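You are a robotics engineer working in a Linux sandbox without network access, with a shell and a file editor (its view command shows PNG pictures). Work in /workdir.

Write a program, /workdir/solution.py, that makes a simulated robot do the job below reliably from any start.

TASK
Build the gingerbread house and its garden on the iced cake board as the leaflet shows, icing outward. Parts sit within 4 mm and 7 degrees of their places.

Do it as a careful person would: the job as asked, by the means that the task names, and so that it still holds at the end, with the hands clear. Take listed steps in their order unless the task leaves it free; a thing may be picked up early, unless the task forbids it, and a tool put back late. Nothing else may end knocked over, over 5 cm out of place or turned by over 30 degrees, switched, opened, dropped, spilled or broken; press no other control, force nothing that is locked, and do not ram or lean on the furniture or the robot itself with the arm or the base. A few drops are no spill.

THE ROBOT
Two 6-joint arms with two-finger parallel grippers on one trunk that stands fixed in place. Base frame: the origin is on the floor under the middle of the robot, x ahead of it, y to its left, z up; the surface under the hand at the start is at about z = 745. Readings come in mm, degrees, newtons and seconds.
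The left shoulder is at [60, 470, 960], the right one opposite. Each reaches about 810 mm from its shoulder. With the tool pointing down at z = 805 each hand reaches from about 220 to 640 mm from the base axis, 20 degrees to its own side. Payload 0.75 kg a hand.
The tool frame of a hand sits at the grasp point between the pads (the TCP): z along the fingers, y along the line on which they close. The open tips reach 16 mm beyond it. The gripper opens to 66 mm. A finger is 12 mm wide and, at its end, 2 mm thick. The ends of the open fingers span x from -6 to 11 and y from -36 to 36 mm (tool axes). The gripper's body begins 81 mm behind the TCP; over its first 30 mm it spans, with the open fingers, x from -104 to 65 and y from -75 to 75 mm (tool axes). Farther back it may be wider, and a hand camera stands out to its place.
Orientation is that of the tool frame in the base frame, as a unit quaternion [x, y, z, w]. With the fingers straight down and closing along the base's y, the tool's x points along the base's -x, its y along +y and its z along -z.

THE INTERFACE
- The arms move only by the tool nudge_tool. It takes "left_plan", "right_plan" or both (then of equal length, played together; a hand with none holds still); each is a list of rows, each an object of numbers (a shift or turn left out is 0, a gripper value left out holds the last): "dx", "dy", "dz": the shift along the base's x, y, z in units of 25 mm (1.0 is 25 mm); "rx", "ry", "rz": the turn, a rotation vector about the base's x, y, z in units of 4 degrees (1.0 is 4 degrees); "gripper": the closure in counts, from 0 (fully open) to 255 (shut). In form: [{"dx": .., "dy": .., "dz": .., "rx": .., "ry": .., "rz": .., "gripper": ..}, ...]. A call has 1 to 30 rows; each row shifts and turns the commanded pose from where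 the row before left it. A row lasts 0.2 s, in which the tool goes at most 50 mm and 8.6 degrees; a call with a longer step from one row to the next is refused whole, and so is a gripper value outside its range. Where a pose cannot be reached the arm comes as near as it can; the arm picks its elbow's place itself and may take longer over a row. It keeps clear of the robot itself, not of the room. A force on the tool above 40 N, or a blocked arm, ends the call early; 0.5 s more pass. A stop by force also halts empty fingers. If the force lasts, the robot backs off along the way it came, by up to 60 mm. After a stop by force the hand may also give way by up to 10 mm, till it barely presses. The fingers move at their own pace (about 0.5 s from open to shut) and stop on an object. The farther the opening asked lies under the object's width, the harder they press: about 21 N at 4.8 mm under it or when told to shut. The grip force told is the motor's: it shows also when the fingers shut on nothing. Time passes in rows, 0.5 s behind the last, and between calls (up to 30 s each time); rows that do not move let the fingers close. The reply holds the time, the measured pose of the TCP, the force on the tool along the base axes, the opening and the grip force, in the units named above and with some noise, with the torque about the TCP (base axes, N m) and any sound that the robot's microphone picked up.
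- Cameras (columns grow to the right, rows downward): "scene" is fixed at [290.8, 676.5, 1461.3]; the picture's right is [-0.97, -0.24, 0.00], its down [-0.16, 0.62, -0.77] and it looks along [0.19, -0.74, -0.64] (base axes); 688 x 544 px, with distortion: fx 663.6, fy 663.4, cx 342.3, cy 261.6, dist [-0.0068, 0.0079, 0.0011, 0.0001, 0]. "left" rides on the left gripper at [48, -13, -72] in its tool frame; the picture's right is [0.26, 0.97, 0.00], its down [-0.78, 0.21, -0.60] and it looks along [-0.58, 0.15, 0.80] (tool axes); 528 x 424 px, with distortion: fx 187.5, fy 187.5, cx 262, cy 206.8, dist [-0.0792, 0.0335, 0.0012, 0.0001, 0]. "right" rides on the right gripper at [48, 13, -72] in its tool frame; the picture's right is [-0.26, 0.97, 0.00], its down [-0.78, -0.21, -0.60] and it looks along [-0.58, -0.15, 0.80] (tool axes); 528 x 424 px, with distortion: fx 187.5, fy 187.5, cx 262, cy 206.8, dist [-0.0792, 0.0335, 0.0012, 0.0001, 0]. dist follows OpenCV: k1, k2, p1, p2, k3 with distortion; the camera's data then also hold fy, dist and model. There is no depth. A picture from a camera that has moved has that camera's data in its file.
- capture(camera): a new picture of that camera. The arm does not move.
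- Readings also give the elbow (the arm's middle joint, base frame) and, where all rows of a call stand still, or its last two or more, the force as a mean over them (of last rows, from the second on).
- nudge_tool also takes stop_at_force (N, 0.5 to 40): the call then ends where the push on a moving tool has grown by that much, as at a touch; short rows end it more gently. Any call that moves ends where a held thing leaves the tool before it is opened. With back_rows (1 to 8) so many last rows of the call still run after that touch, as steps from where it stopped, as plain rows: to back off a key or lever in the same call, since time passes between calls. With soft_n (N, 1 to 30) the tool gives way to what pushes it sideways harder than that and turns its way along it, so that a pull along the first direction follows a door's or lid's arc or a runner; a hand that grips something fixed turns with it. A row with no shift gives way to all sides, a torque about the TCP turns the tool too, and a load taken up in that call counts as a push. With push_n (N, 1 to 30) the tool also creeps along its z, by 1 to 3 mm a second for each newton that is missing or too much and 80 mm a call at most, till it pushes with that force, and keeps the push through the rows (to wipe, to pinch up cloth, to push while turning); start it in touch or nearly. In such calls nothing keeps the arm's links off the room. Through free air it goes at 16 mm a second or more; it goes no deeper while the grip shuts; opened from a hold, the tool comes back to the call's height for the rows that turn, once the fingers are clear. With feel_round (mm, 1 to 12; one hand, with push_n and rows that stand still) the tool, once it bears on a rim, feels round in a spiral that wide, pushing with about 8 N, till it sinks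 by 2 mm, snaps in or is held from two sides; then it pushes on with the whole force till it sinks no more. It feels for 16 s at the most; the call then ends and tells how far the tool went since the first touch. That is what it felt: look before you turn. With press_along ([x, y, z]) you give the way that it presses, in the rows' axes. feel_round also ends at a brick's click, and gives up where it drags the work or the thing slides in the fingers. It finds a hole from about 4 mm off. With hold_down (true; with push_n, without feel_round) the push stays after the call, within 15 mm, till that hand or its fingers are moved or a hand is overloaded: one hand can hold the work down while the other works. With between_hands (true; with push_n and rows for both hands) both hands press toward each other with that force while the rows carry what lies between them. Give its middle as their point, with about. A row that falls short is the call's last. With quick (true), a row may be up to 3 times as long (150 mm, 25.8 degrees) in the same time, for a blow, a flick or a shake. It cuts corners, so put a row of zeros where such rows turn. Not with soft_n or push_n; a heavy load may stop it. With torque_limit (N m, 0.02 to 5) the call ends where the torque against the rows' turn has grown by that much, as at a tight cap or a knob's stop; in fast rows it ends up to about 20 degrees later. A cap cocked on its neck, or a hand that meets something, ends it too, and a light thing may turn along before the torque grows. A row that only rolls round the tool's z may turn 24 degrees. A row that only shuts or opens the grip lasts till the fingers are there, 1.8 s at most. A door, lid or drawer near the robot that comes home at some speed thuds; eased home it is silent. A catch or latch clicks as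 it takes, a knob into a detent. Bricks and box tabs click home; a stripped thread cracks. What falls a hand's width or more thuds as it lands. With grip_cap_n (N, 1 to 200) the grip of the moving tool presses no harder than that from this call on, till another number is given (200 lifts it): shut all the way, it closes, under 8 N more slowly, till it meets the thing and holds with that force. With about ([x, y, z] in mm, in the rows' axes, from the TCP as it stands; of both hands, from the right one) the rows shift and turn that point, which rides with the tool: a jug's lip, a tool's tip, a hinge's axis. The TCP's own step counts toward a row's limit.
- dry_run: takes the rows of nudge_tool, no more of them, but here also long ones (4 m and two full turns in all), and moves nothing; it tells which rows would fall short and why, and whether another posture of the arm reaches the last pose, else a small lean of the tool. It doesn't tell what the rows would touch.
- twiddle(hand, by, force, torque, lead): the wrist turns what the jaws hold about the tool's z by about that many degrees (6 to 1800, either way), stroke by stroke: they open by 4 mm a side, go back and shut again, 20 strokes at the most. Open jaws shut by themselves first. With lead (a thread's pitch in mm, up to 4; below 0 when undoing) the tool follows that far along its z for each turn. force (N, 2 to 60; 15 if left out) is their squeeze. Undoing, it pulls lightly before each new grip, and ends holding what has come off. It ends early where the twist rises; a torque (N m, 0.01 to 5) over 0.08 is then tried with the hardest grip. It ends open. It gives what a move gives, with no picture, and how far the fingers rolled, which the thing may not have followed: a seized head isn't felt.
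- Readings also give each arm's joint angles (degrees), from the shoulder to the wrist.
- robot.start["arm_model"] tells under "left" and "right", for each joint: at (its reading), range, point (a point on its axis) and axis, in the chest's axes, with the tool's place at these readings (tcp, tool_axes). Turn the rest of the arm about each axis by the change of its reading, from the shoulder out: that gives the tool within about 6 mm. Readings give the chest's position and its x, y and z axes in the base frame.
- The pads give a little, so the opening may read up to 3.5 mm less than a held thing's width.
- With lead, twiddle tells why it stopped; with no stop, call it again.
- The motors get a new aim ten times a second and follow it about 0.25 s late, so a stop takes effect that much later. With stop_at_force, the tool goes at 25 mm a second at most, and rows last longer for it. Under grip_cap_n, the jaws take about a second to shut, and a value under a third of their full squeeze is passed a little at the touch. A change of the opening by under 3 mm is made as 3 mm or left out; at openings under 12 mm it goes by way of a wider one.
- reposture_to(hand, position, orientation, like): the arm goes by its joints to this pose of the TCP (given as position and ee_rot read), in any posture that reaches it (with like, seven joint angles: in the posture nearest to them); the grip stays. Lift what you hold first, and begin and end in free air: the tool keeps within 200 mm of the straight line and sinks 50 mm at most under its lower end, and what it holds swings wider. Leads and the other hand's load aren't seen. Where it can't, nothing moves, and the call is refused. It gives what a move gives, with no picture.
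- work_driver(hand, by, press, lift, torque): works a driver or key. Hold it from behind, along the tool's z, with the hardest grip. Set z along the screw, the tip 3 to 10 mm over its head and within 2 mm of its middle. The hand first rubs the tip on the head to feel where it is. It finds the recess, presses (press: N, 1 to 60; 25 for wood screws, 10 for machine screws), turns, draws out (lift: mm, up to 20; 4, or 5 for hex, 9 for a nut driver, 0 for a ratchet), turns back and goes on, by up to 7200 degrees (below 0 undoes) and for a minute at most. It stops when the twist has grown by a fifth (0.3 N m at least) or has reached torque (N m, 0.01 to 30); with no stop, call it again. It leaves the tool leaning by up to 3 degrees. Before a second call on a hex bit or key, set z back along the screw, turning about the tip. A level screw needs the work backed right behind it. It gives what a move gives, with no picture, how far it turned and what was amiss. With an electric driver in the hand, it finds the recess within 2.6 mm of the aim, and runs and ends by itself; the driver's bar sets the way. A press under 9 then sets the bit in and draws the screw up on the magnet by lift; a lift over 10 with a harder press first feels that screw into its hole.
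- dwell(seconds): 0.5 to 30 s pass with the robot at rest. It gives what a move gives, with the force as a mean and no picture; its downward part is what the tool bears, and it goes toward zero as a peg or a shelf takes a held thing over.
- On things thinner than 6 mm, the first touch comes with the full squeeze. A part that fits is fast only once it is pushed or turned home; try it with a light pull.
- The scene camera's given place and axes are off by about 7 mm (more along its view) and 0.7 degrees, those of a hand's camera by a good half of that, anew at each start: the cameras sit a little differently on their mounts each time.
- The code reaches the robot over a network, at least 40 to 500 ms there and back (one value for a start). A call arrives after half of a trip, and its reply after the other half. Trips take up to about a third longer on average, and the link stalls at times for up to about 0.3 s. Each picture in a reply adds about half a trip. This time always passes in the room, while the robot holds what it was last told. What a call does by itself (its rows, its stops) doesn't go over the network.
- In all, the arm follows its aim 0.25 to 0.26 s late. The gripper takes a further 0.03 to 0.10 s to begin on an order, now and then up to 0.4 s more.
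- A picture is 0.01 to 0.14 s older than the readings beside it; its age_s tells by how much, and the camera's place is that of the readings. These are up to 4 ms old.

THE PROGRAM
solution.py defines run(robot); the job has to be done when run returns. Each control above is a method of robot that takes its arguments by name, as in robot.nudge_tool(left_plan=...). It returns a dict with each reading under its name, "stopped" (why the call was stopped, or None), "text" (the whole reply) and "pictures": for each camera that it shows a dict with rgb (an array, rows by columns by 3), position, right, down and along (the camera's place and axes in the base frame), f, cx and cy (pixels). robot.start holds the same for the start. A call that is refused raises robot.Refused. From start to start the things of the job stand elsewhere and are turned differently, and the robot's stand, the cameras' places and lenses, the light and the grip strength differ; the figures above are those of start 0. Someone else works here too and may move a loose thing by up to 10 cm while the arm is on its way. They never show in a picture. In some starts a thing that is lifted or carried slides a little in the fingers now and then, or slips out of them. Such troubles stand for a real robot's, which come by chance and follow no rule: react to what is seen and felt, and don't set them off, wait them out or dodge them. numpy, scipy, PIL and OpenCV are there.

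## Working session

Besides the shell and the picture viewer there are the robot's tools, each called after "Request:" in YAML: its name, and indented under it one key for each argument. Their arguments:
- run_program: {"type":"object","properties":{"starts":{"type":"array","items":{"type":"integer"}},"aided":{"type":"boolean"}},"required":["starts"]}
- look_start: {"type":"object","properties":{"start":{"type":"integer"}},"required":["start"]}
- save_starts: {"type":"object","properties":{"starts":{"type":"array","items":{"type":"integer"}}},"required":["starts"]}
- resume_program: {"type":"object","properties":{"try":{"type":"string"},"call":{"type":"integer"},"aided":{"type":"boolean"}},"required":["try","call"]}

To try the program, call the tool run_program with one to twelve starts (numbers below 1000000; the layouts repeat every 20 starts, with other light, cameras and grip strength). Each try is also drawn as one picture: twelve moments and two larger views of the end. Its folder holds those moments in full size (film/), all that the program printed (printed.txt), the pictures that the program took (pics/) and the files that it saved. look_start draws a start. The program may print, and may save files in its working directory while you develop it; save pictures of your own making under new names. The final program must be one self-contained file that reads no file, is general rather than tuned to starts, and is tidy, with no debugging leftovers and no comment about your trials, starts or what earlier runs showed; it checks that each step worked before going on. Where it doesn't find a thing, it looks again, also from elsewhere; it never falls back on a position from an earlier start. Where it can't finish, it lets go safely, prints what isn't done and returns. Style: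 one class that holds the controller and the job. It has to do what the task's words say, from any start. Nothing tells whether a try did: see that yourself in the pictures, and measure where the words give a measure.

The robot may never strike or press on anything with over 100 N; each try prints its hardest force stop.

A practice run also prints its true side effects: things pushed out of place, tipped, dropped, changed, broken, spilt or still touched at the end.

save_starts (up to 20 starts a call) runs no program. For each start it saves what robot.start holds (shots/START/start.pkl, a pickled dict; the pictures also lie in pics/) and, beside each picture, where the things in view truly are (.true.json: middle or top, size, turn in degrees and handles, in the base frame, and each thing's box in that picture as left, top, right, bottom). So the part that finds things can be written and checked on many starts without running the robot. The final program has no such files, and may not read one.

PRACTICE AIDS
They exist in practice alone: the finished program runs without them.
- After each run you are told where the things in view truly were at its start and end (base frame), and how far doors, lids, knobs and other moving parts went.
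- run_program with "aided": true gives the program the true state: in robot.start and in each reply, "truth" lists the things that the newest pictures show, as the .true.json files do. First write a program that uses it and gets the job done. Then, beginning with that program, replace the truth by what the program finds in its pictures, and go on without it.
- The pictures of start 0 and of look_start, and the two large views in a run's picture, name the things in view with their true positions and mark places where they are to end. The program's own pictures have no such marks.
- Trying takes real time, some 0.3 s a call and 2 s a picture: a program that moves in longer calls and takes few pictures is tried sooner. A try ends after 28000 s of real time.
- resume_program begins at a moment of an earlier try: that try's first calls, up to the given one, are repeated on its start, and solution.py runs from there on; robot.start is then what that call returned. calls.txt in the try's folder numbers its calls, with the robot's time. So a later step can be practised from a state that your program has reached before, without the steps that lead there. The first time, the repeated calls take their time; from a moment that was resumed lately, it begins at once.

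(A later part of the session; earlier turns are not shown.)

```bash
cd /workdir && ls && wc -l src/*.py
```

```text
dev.py
ex_head.py
kin.py
lib.py
mont.py
o1.txt
o2.txt
old
pics
poses.pkl
runs
shapefit.py
shots
solution.py
src
start0
t1.py
t10.py
t11.py
t12.py
t2.py
t3.py
t4.py
t5.py
t6.py
t7.py
t8.py
t9.py
v
  134 src/a_geom.py
  246 src/b_shapes.py
  135 src/bb_parts.py
   53 src/bc_robot.py
   57 src/c_vision.py
  137 src/cc_belief.py
  179 src/d_fit.py
  215 src/f_plan.py
 1156 total
```

```bash
cd /workdir && cat src/a_geom.py src/b_shapes.py
```

```text
"""Builds the gingerbread house and its garden on the iced cake board."""
import itertools
from types import SimpleNamespace as Record

import cv2
import numpy as np
from scipy.linalg import block_diag
from scipy.spatial import ConvexHull
from scipy.spatial.transform import Rotation

# Lengths are in mm and angles in radians. A pose is a 4 x 4 matrix.
DEG = np.pi / 180
X, Y, Z = np.eye(3)
TABLE = 745.0
HANDS = ("left", "right")


# ---------------------------------------------------------------- poses

def unit(v):
    return v / np.maximum(np.linalg.norm(v, axis=-1, keepdims=True), 1e-12)


def wrap(angle):
    return (angle + np.pi) % (2 * np.pi) - np.pi


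def rot(vector):
    return cv2.Rodrigues(np.asarray(vector, float))[0]


def rotvec(R):
    return Rotation.from_matrix(R).as_rotvec()


def pose(p=(0, 0, 0), R=None):
    T = np.eye(4)
    T[:3, 3] = p
    if R is not None:
        T[:3, :3] = R
    return T


def flat(x, y, yaw, z=TABLE):
    return pose((x, y, z), rot(Z * yaw))


def yaw_of(T):
    return np.arctan2(T[1, 0], T[0, 0])


def inv(T):
    return pose(-T[:3, :3].T @ T[:3, 3], T[:3, :3].T)


def apply(T, points):
    return np.asarray(points, float) @ T[:3, :3].T + T[:3, 3]


def shifted(T, by):
    T = T.copy()
    T[..., :3, 3] += by
    return T


def poses(p, y, z):
    """Poses from rows of origins and of y and z axes."""
    T = np.tile(np.eye(4), (len(z), 1, 1))
    T[:, :3, 0], T[:, :3, 1], T[:, :3, 2], T[:, :3, 3] = np.cross(y, z), y, z, p
    return T


def nudged(T, step):
    """The pose shifted and turned by a six-vector given in its own axes."""
    return T @ pose(step[:3], rot(step[3:]))


def offset(A, B):
    """The six-vector that nudges A to B."""
    D = inv(A) @ B
    return np.r_[D[:3, 3], rotvec(D[:3, :3])]


def apart(A, B):
    step = offset(A, B)
    return np.linalg.norm(step[:3]), np.linalg.norm(step[3:])


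def between(A, B, share):
    return nudged(A, offset(A, B) * share)


# ---------------------------------------------------------------- arm kinematics

UPPER, ELBOW_BEND, FORE, HAND = np.hypot(300, 60), np.arctan2(60, 300), 300.0, 200.0
SHOULDER = {"left": np.array([60, 470, 960.0]), "right": np.array([60, -470, 960.0])}
JOINT_SIGN = {"left": np.array([-1, 1, 1, -1, 1, -1.0]), "right": np.ones(6)}


def chain(hand, q):
    """Tool pose, and a point and the axis of each joint."""
    R1 = rot(Z * q[0])
    R3 = R1 @ rot(Y * (q[1] + q[2]))
    R4 = R3 @ rot(Z * q[3])
    R = R4 @ rot(Y * q[4]) @ rot(Z * q[5])
    shoulder = SHOULDER[hand]
    elbow = shoulder + R1 @ rot(Y * (q[1] + ELBOW_BEND)) @ Z * UPPER
    wrist = elbow + R3[:, 2] * FORE
    points = np.array([shoulder, shoulder, elbow, wrist, wrist, wrist])
    axes = np.array([Z, R1[:, 1], R1[:, 1], R3[:, 2], R4[:, 1], R[:, 2]])
    return pose(wrist + R[:, 2] * HAND, R), points, axes


def forward(hand, q):
    return chain(hand, q)[0]


def inverse(hand, T):
    """Joint angles for tool poses; beyond reach the arm comes out straight."""
    w = T[..., :3, 3] - T[..., :3, 2] * HAND - SHOULDER[hand]
    bend = np.arccos(np.clip((np.sum(w * w, -1) - UPPER ** 2 - FORE ** 2) / (2 * UPPER * FORE), -1, 1))
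    heading = np.arctan2(w[..., 1], w[..., 0])
    lean = np.arctan2(np.hypot(w[..., 0], w[..., 1]), w[..., 2]) - np.arctan2(FORE * np.sin(bend), UPPER + FORE * np.cos(bend))
    c, s, cp, sp = np.cos(heading), np.sin(heading), np.cos(lean + bend), np.sin(lean + bend)
    M = np.moveaxis(np.array([[c * cp, s * cp, -sp], [-s, c, 0 * c], [c * sp, s * sp, cp]]), (0, 1), (-2, -1)) @ T[..., :3, :3]
    return np.stack([heading, lean - ELBOW_BEND, bend + ELBOW_BEND, np.arctan2(M[..., 1, 2], M[..., 0, 2]),
                     np.arccos(np.clip(M[..., 2, 2], -1, 1)), np.arctan2(M[..., 2, 1], -M[..., 2, 0])], -1)


def leeway(q):
    """How far joint angles lie within the ranges that keep the arm bent and its wrist off the singular pose."""
    return np.minimum(q - DEG * np.array([-150, -100, 24, -165, 11, -171]), DEG * np.array([150, 67, 160, 165, 122, 171]) - q)


# ---------------------------------------------------------------- shapes
# A shape is made of slabs (extruded outlines), rods (capsules), hulls (convex solids) and lines (drawn edges).

def loop_edges(loops):
    return np.concatenate(loops), np.concatenate([np.roll(loop, -1, 0) for loop in loops])


def wound(loop, sense):
    loop = np.array(loop, float)
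    a, b = loop_edges([loop])
    return loop if sense * np.sum(a[:, 0] * b[:, 1] - a[:, 1] * b[:, 0]) > 0 else loop[::-1]


def lifted(points, z):
    return np.c_[points, np.full(len(points), z)]


def dotted(a, b, spacing):
    """Points along segments: the segment of each, and how far along it lies."""
    counts = np.maximum(np.ceil(np.linalg.norm(b - a, axis=1) / spacing), 1).astype(int)
    which = np.repeat(np.arange(len(a)), counts)
    share = (np.arange(len(which)) - np.repeat(np.cumsum(counts) - counts, counts) + 0.5) / counts[which]
    return a[which] + (b - a)[which] * share[:, None], which, share


def slab(outline, low, high, colour, holes=(), T=np.eye(4), side=None):
    """An outline in the xy plane of T, extruded from low to high; side is the colour of its rim."""
    loops = [wound(outline, 1)] + [wound(hole, -1) for hole in holes]
    a, b = loop_edges(loops)
    starts = np.cumsum([0] + [len(loop) for loop in loops])
    before = np.concatenate([s + np.roll(np.arange(len(loop)), 1) for s, loop in zip(starts, loops)])
    rim = np.r_[a, dotted(a, b, 5)[0]]
    return Record(a=a, b=b, before=before, normal=lifted(unit(b - a)[:, ::-1] * [1, -1], 0), low=low, high=high,
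                  box=(np.r_[a.min(0), low], np.r_[a.max(0), high]), T=T, Ti=inv(T), colour=colour, side=side or colour,
                  balls=lifted(apply(T, np.r_[lifted(rim, low), lifted(rim, high)]), 0))


def rod(a, b, radius, colour, ends=True):
    a, b = np.array([a, b], float)
    return Record(a=a, b=b, radius=radius, colour=colour, ends=ends,
                  balls=lifted(np.linspace(a, b, 2 + int(np.linalg.norm(b - a) / max(radius, 4))), radius))


def hull(corners, spacing=6, colour=None):
    corners = np.array(corners, float)
    body = ConvexHull(corners)
    faces = body.equations
    first, k = np.nonzero(np.arange(len(faces))[:, None] < body.neighbors)
    sides = np.stack([faces[first], faces[body.neighbors[first, k]]])
    a, b = corners[body.simplices[first, k - 1]], corners[body.simplices[first, k - 2]]
    crease = np.sum(sides[0, :, :3] * sides[1, :, :3], 1) < 0.97
    return Record(faces=np.unique(faces.round(4), axis=0), a=a, b=b, sides=sides, colour=colour, box=(corners.min(0), corners.max(0)),
                  balls=lifted(np.r_[corners[body.vertices], dotted(a[crease], b[crease], spacing)[0]], 0))


def lathe(profile, colour, n=14):
    """A convex solid turned about z from pairs of radius and height."""
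    return hull(np.concatenate([lifted(circle(0, 0, radius * 1.015, n), z) for radius, z in profile]), 12, colour)


def block(x0, x1, y0, y1, z0, z1, spacing=8):
    return hull(list(itertools.product((x0, x1), (y0, y1), (z0, z1))), spacing)


def line(points, out, colour):
    """An open edge with the colour on one side; out points to the other."""
    points = np.array(points, float)
    return Record(rows=np.stack([points[:-1], points[1:], np.broadcast_to(out, points[1:].shape)], 1), facing=None, colour=colour)


def mark(outline, level, colour, T=np.eye(4)):
    """A patch of colour on the face of a slab at that level."""
    a, b = loop_edges([wound(outline, 1)])
    out = lifted(unit(b - a)[:, ::-1] * [1, -1], 0) @ T[:3, :3].T
    return Record(rows=np.stack([apply(T, lifted(a, level)), apply(T, lifted(b, level)), out], 1),
                  facing=T[:3, 2] * (1 if level >= 0 else -1), colour=colour)


def shape(slabs=(), rods=(), hulls=(), lines=()):
    balls = np.concatenate([piece.balls for piece in (*slabs, *rods, *hulls)] or [np.zeros((1, 4))])
    box = np.array([(balls[:, :3] - balls[:, 3:]).min(0), (balls[:, :3] + balls[:, 3:]).max(0)])
    return Record(slabs=slabs, rods=rods, hulls=hulls, lines=lines, balls=balls, box=box, middle=box.mean(0),
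                  radius=np.max(np.linalg.norm(balls[:, :3] - box.mean(0), axis=1) + balls[:, 3]),
                  rod_a=np.array([r.a for r in rods]), rod_b=np.array([r.b for r in rods]),
                  rod_radius=np.array([r.radius for r in rods]))


def rectangle(x0, x1, y0, y1):
    return [(x0, y0), (x1, y0), (x1, y1), (x0, y1)]


def circle(x, y, radius, n=12):
    angles = np.arange(n) * 2 * np.pi / n
    return np.c_[x + radius * np.cos(angles), y + radius * np.sin(angles)]


def mirrored(half):
    """A symmetric outline from its right half."""
    return list(half) + [(-x, y) for x, y in reversed(half) if x != 0]


def in_outline(s, p):
    x, y = p[:, :1], p[:, 1:2]
    dy = s.b[:, 1] - s.a[:, 1]
    crossing = s.a[:, 0] + (y - s.a[:, 1]) * (s.b[:, 0] - s.a[:, 0]) / np.where(dy == 0, 1e-9, dy)
    return np.sum(((s.a[:, 1] > y) != (s.b[:, 1] > y)) & (x < crossing), 1) % 2 == 1


def box_span(box, origin, d):
    d = np.where(np.abs(d) < 1e-9, 1e-9, d)
    t0, t1 = (box[0] - origin) / d, (box[1] - origin) / d
    return np.maximum(np.minimum(t0, t1).max(1), 0), np.maximum(t0, t1).min(1)


def box_distance(box, points):
    return np.linalg.norm(np.maximum(np.maximum(box[0] - points, points - box[1]), 0), axis=-1)


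def cast_slab(s, origin, d):
    origin, d = apply(s.Ti, origin), d @ s.T[:3, :3]
    depth = np.full(len(d), np.inf)
    near, far = box_span(s.box, origin, d)
    hit = np.flatnonzero(near < far)
    if len(hit):
        d, near, far = d[hit], near[hit], far[hit]
        edge, gap = s.b - s.a, s.a - origin[:2]
        det = d[:, :1] * edge[:, 1] - d[:, 1:2] * edge[:, 0]
        det = np.where(np.abs(det) < 1e-12, 1e-12, det)
        t = (gap[:, 0] * edge[:, 1] - gap[:, 1] * edge[:, 0]) / det
        share = (gap[:, 0] * d[:, 1:2] - gap[:, 1] * d[:, :1]) / det
        t = np.where((share >= 0) & (share <= 1) & (t >= near[:, None] - 1e-6) & (t <= far[:, None]), t, np.inf).min(1)
        depth[hit] = np.where(in_outline(s, origin + d * (near + 1e-6)[:, None]), near, t)
    return depth


def cast_hull(h, origin, d):
    rate = d @ h.faces[:, :3].T
    t = -(h.faces[:, :3] @ origin + h.faces[:, 3]) / np.where(rate == 0, 1e-12, rate)
    near, far = np.where(rate < 0, t, -np.inf).max(1), np.where(rate < 0, np.inf, t).min(1)
    return np.where((near < far) & (near > 0), near, np.inf)


def cast(form, origin, d):
    """How far unit rays from origin go before they meet the shape, all in its own axes."""
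    depth = np.full(len(d), np.inf)
    near, far = box_span(form.box, origin, d)
    hit = np.flatnonzero(near < far)
    if not len(hit):
        return depth
    d = d[hit]
    found = [cast_slab(s, origin, d) for s in form.slabs] + [cast_hull(h, origin, d) for h in form.hulls]
    if form.rods:
        a, e = form.rod_a - origin, form.rod_b - form.rod_a
        da, de = d @ a.T, d @ e.T
        aa, ae, ee = np.sum(a * a, 1), np.sum(a * e, 1), np.sum(e * e, 1)
        share = np.clip((da * de - ae) / np.maximum(ee - de * de, 1e-9), 0, 1)
        t = da + share * de
        room = form.rod_radius ** 2 - (aa + 2 * share * ae + share ** 2 * ee - t * t)
        found.append(np.where((room > 0) & (t > 0), t - np.sqrt(np.abs(room)), np.inf).min(1))
    depth[hit] = np.min(found, 0) if found else np.inf
    return depth


def segment_distance(p, a, b):
    """Distances of points (rows) to segments (columns)."""
    e = b - a
    ee = np.maximum(np.sum(e * e, 1), 1e-9)
    along = p @ e.T - np.sum(a * e, 1)
    share = np.clip(along / ee, 0, 1)
    square = np.sum(p * p, 1)[:, None] - 2 * p @ a.T + np.sum(a * a, 1) - 2 * share * along + share ** 2 * ee
    return np.sqrt(np.maximum(square, 0))


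def distance(form, points):
    """Distances of points to the shape, negative inside."""
    found = []
    for s in form.slabs:
        p = apply(s.Ti, points)
        across = segment_distance(p[:, :2], s.a, s.b).min(1) * np.where(in_outline(s, p), -1, 1)
        along = np.maximum(s.low - p[:, 2], p[:, 2] - s.high)
        found.append(np.hypot(np.maximum(across, 0), np.maximum(along, 0)) + np.minimum(np.maximum(across, along), 0))
    for h in form.hulls:
        depth = (points @ h.faces[:, :3].T + h.faces[:, 3]).max(1)
        found.append(np.where(depth > 0, np.maximum(depth, box_distance(h.box, points)), depth))
    if form.rods:
        found.append((segment_distance(points, form.rod_a, form.rod_b) - form.rod_radius).min(1))
    return np.min(found, 0)


def room_between(form, other, T, enough):
    """The gap between two shapes, the other at pose T in the first one's axes, as far as it is less than enough."""
    least = enough
    for a, b, to_a in ((form, other, T), (other, form, inv(T))):
        points = apply(to_a, b.balls[:, :3])
        near = box_distance(a.box, points) - b.balls[:, 3] < max(least, 0.1)
        if near.any():
            least = min(least, np.min(distance(a, points[near]) - b.balls[near, 3]))
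    return least


def outline(form, eye):
    """The shape's outlines as seen from eye: rows of segment start, end and outward direction, and their colours."""
    rows, colours = [np.zeros((0, 3, 3))], [np.zeros(0, str)]

    def add(more, colour):
        rows.append(more)
        colours.append(np.broadcast_to(colour, len(more)))

    def add_rim(s, a, b, out, colour):
        add(np.stack([apply(s.T, a), apply(s.T, b), out @ s.T[:3, :3].T], 1), colour)

    for s in form.slabs:
        e = apply(s.Ti, eye)
        front = np.sum((e[:2] - s.a) * s.normal[:, :2], 1) > 0
        for level, up in ((s.low, -1), (s.high, 1)):
            face = (e[2] - level) * up > 0
            rim = front != face
            add_rim(s, lifted(s.a[rim], level), lifted(s.b[rim], level), s.normal[rim] + up * Z, s.colour if face else s.side)
            if face and s.side != s.colour:
                add_rim(s, lifted(s.a[front], level), lifted(s.b[front], level), s.normal[front] - up * Z, s.colour)
        turn = (front != front[s.before]) & (np.cross(s.normal[s.before], s.normal)[:, 2] > 0)
        add_rim(s, lifted(s.a[turn], s.low), lifted(s.a[turn], s.high), (s.normal + s.normal[s.before])[turn], s.side)
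    for h in form.hulls:
        front = h.sides @ np.r_[eye, 1] > 0
        rim = (front[0] != front[1]) & bool(h.colour)
        add(np.stack([h.a[rim], h.b[rim], h.sides[:, rim, :3].sum(0)], 1), h.colour or "")
    for drawn in form.lines:
        if drawn.facing is None or unit(eye - drawn.rows[0, 0]) @ drawn.facing > 0.2:
            add(drawn.rows, drawn.colour)
    for r in form.rods:
        axis = unit(r.b - r.a + 1e-6)
        angles = np.linspace(0, np.pi, (13 if r.radius > 8 else 7) if r.ends else 2)[:, None]
        ring = []
        for centre, sense in ((r.b, 1), (r.a, -1)):
            sight = eye - centre
            lean = min(r.radius / np.linalg.norm(sight), 0.9)
            sight = unit(sight)
            side = unit(np.cross(axis, sight))
            spokes = sense * (np.cos(angles) * side + np.sin(angles) * np.cross(sight, side))
            ring.append(np.stack([centre + r.radius * (spokes * np.sqrt(1 - lean ** 2) + sight * lean), spokes], 1))
        ring = np.concatenate(ring)
        pairs = np.stack([ring[:, 0], np.roll(ring[:, 0], -1, 0), ring[:, 1] + np.roll(ring[:, 1], -1, 0)], 1)
        add(pairs if r.ends else pairs[1::2], r.colour)
    return np.concatenate(rows), np.concatenate(colours)
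```

```bash
cd /workdir && cat src/bb_parts.py src/bc_robot.py
```

```text
# ---------------------------------------------------------------- the kit
# A colour is a mean and a deviation of redness, blueness and brightness, and how the first two go with the others.

COLOURS = {
    "icing": ((0.2, -0.2, 5.25), (0.07, 0.05, 0.17), (-0.2, 0)),
    "rim": ((1.1, -0.1, 3.6), (0.3, 0.13, 0.3), (0, 0)),
    "pink": ((0.95, -0.12, 4.6), (0.2, 0.1, 0.3), (-0.5, 0)),
    "green": ((-0.15, -0.67, 4.4), (0.13, 0.2, 0.42), (0, 0)),
    "yellow": ((0.35, -1.1, 4.75), (0.11, 0.33, 0.33), (0, 0)),
    "hole": ((0.5, -0.25, 3.5), (0.35, 0.2, 0.5), (0, 0)),
    "finger": ((0.28, -0.17, 3.6), (0.15, 0.1, 0.36), (0, 0)),
    "ginger": ((0.75, -0.7, 4.2), (0.1, 0.15, 0.35), (0, 0)),
    "door": ((1.45, -0.45, 3.9), (0.22, 0.15, 0.3), (0, 0)),
    "wood": ((0.4, -0.46, 4.8), (0.07, 0.08, 0.36), (-0.17, -0.4)),
    "white": ((0.25, -0.22, 5.1), (0.07, 0.07, 0.22), (-0.2, 0)),
    "red": ((1.5, -0.05, 4.2), (0.27, 0.1, 0.35), (0, 0)),
    "table": ((0.08, -0.07, 5.0), (0.06, 0.05, 0.3), (0, 0)),
}

# The board's frame is the middle of its top, with the rings toward -y. A cookie stands on its origin with x along its
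# foot and its icing toward -y. A sweet's axis is its z.
BOARD_TOP = 758.0
UPRIGHT = pose(R=rot(X * 90 * DEG))


def board_shape():
    rods = []
    for s, t in itertools.product((-1, 1), (-1, 1)):
        rods.append(rod((s * 46 + t * 6.95, 3.3, 3), (s * 46 + t * 6.95, 60.7, 3), 3.6, "pink"))
        rods.append(rod((s * 46 - 4.9, 32 + t * 64.9, 2.8), (s * 46 + 4.9, 32 + t * 64.9, 2.8), 3.5, "pink"))
        rods.append(rod((s * 115 + t * 33.5, -25, 2.2), (s * 115 + t * 33.5, -15, 2.2), 3.4, "green"))
        rods += [rod((s * 115 + t * 14.2, y, 2.2), (s * 115 + t * 24.9, y, 2.2), 3.4, "green") for y in (-26.9, -13.1)]
    for x, colour in ((-70, "pink"), (0, "yellow"), (70, "green")):
        rods += [rod(a, b, 2.65, colour, False) for a, b in zip(*loop_edges([lifted(circle(x, -84, 15.4, 14), 2.6)]))]
    return shape([slab(rectangle(-155, 155, -108, 108), TABLE - BOARD_TOP, 0, "icing", side="rim")], rods,
                 lines=[mark(circle(x, -48, 2.4), 0, "hole") for x in (-40, 40)])


def cookie(half, colour, holes=(), patches=()):
    return shape([slab(mirrored(half), -3.5, 3.5, colour, holes, UPRIGHT)],
                 lines=[mark(patch, 4, patch_colour, UPRIGHT) for patch, patch_colour in patches])


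def slot(x, mouth, end, chamfer=2.0):
    lip = mouth + np.sign(end - mouth) * chamfer
    return [(x - 4.2 - chamfer, mouth), (x - 4.2, lip), (x - 4.2, end), (x + 4.2, end), (x + 4.2, lip), (x + 4.2 + chamfer, mouth)]


def gable(patch, colour):
    peg = [(56.7, 0), (56.7, 8.5), (53.6, 13), (47.2, 13), (44.1, 8.5), (44.1, 0)]
    peg = [((down + out) / 2 ** 0.5, 128 + (out - down) / 2 ** 0.5) for down, out in peg]
    return cookie(slot(46, 0, 30.5) + [(64, 0), (64, 64)] + peg + [(0, 128)], "ginger", patches=[(patch, colour)])


def holder(width, length, height, slots):
    top = [corner for y in reversed(slots) for corner in slot(y, height, 8, 0)[4:0:-1]]
    profile = [(length / 2, 0), (length / 2, height)] + top + [(-length / 2, height), (-length / 2, 0)]
    return shape([slab(profile, -width / 2, width / 2, "wood", T=pose(R=np.array([Y, Z, X]).T))])


def gumdrop(colour):
    return shape(hulls=[lathe([(11.4, 0), (11.6, 8), (9.7, 18), (7.2, 21.2), (3, 23)], colour)])


TIERS = [(30, 0), (30, 5.5), (17.3, 27.8), (23.4, 27.8), (12.1, 46.5), (16.3, 46.5)]
PANEL_SLOTS, TREE_SLOTS = (np.arange(6) - 2.5) * 52, (np.arange(4) - 1.5) * 50
BOARD = board_shape()
WALL = cookie([(61, 0), (61, 58)] + slot(44.5, 58, 29)[::-1], "ginger",
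              patches=[(rectangle(s * 8.8, s * 28.6, 18.7, 43), "yellow") for s in (-1, 1)])
DOOR_GABLE = gable(list(circle(0, 34.7, 14, 16)[:9]) + [(-14, 2), (14, 2)], "door")
WINDOW_GABLE = gable(circle(0, 43.7, 15, 16), "green")
ROOF = cookie([(64, 0), (64, 100)], "ginger", [rectangle(s * 39.6, s * 49.2, 42.1, 58.1) for s in (-1, 1)])
GREEN_TREE = cookie(TIERS + [(6.7, 70)] + slot(0, 70, 35, 1.6)[:2:-1], "green")
WHITE_TREE = cookie(slot(0, 0, 36)[3:] + TIERS + [(8.7, 63.6), (10, 63.6), (0, 86)], "white")
STICK = shape(hulls=[lathe([(6, -60), (6, 60)], "stripes")])
LOLLIPOP = shape(rods=[rod((0, 0, 0.9), (0, 0, -0.9), 11, "red"), rod((0, 0, -10), (0, 0, -49.5), 2.2, "white")])
PANEL_RACK, TREE_RACK = holder(110, 296, 26, PANEL_SLOTS), holder(70, 186, 17, TREE_SLOTS)
CANDY_BOARD = shape([slab(rectangle(-45, 45, -125, 125), 0, 14.3, "wood")])
LEAFLET = shape([slab(rectangle(-210, 210, 0, 322), -2, 2, "white", T=pose(R=rot(X * 55 * DEG)))])


def on_board(x, y, yaw=0, z=0):
    return flat(x, y, yaw * DEG, z)


def roof_place(side):
    return on_board(0, 32, side * 90, 128) @ pose(R=rot(X * -45 * DEG)) @ pose((0, -3.5, -101))


def kind(form, colour, width, centre, way=Z, clear=0.0, engage=0.0, drop=0.0, grip=200):
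    """A kind of part. It comes to its place against way: it is free above clear, is guided below engage, and is let go
    at drop above its seat. It is gripped across width, with a force of grip at the most."""
    return Record(form=form, colour=colour, width=width, centre=np.array(centre, float), way=way, clear=clear, engage=engage,
                  drop=drop, grip=grip)


KINDS = {
    "wall": kind(WALL, "ginger", 7, (0, 0, 28), clear=7, engage=7),
    "door gable": kind(DOOR_GABLE, "ginger", 7, (0, 0, 52), clear=58, engage=30),
    "window gable": kind(WINDOW_GABLE, "ginger", 7, (0, 0, 52), clear=58, engage=30),
    "roof": kind(ROOF, "ginger", 7, (0, 0, 50), -Y, clear=13, engage=13, drop=1),
    "stick": kind(STICK, "stripes", 12, (0, 0, 0), Y, clear=4, engage=4, drop=3),
    "green tree": kind(GREEN_TREE, "green", 7, (0, 0, 24), clear=6, engage=6),
    "white tree": kind(WHITE_TREE, "white", 7, (0, 0, 30), clear=70, engage=35),
    "lollipop": kind(LOLLIPOP, "red", 22, (0, 0, 0), clear=12, engage=12),
    "red gumdrop": kind(gumdrop("red"), "red", 23, (0, 0, 10), clear=6, engage=6, grip=5),
    "yellow gumdrop": kind(gumdrop("yellow"), "yellow", 23, (0, 0, 10), clear=6, engage=6, grip=5),
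    "green gumdrop": kind(gumdrop("green"), "green", 23, (0, 0, 10), clear=6, engage=6, grip=5),
}

# The leaflet's steps: the kind of part and its places on the board.
STEPS = [
    ("wall", [on_board(s * 46, 32, s * 90) for s in (-1, 1)]),
    ("door gable", [on_board(0, 32 - 44.5)]),
    ("window gable", [on_board(0, 32 + 44.5, 180)]),
    ("roof", [roof_place(s) for s in (-1, 1)]),
    ("stick", [on_board(0, 32, 0, 134) @ UPRIGHT]),
    ("green tree", [on_board(s * 115, -20) for s in (-1, 1)]),
    ("white tree", [on_board(s * 115, -20, 90) for s in (-1, 1)]),
    ("lollipop", [on_board(s * 40, -48, 0, 40) for s in (-1, 1)]),
    ("red gumdrop", [on_board(-70, -84)]),
    ("yellow gumdrop", [on_board(0, -84)]),
    ("green gumdrop", [on_board(70, -84)]),
]

# What the holders bring: the kind of part and its pose on the holder.
HOLDERS = {
    "panel rack": (PANEL_RACK, [(name, pose((0, y, 8))) for name, y in
                                zip(("wall", "wall", "door gable", "window gable", "roof", "roof"), PANEL_SLOTS)]),
    "tree rack": (TREE_RACK, [(name, pose((0, y, 8))) for name, y in
                              zip(("green tree", "green tree", "white tree", "white tree"), TREE_SLOTS)]),
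    "candy board": (CANDY_BOARD, [("stick", pose((-25, 51.5, 23)) @ UPRIGHT)]),
}


# ---------------------------------------------------------------- the robot's own shapes
# A finger's frame is the tool's, shifted out along y to the finger's tip.

def finger_shape(side):
    flip = np.array([1, side, 1])

    def inner(x, z):
        return x, (15 - z) * 0.0986, z

    def edge(points, out):
        return line(np.array(points) * flip, np.array(out) * flip, "finger")

    wedge = [inner(-0.4, 15.5), inner(9, 15.5), (-0.4, 2.3, 15.5), (9.1, 2.3, 15.5), inner(-22.2, -45), inner(21, -45),
             (-22.2, 27.8, -45), (21.3, 27.8, -45)]
    base = [inner(-22.2, -45), inner(21, -40), inner(-26, -56), inner(29, -52), inner(-20, -82), inner(21, -82),
            (-22.2, 27.8, -45), (21, 26, -40), (29, 32, -52), (-26, 32, -56), (-20, 36, -82), (21, 36, -82)]
    return shape(hulls=[hull(np.array(wedge) * flip, 4), hull(np.array(base) * flip)],
                 lines=[edge([inner(-0.4, 15.5), inner(-22.2, -45)], (-1, -0.3, 0.3)),
                        edge([inner(8, 15.1), inner(-0.4, 15.1)], (0, -1, 1)),
                        edge([(9.1, 2.3, 15), (17.2, 19.3, -25)], (1, 1, 0.3)),
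                        edge([inner(8.1, -28), inner(10.6, -41)], (-1, -0.2, 0)),
                        edge([inner(10, -43), inner(17, -50.4)], (-1, 0, -1)),
                        edge([inner(15, -56.7), inner(6, -56.7)], (0, 0, 1))])


def palm_shape(side):
    """The gripper's body with both camera housings and the wrist; side is that of the camera along y."""
    return shape(hulls=[block(-24, 24, -75, 75, -108, -81), block(-108, -58, -22, 22, -137, -95), block(-60, 24, -24, 24, -150, -100),
                        block(24, 66, side * 13 - 18, side * 13 + 18, -100, -68)],
                 rods=[rod((0, 0, -150), (0, 0, -200), 32, "finger")])


FINGERS = {side: finger_shape(side) for side in (-1, 1)}
PALMS = {"left": palm_shape(-1), "right": palm_shape(1)}
FOREARM = shape(rods=[rod((0, 0, 0), (0, 0, FORE), 33, "finger")])
UPPER_ARM = shape(rods=[rod((0, 0, 0), (0, 0, UPPER), 55, "finger")])


def solid(form, T, colour="finger", body=None, margin=0.0):
    """A shape at a pose; margin is the gap that it is to keep when it moves."""
    return Record(form=form, T=T, colour=colour, body=body, margin=margin)


def hand_solids(hand, T, gap):
    return [solid(FINGERS[side], T @ pose(Y * side * gap / 2), margin=1) for side in (-1, 1)] + [solid(PALMS[hand], T, margin=5)]


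def arm_solids(hand, q):
    _, points, _ = chain(hand, q)
    return [solid(form, pose(points[k], rot(Z * q[0]) @ rot(Y * lean)), margin=10)
            for form, k, lean in ((FOREARM, 2, q[1] + q[2]), (UPPER_ARM, 1, q[1] + ELBOW_BEND))]
```

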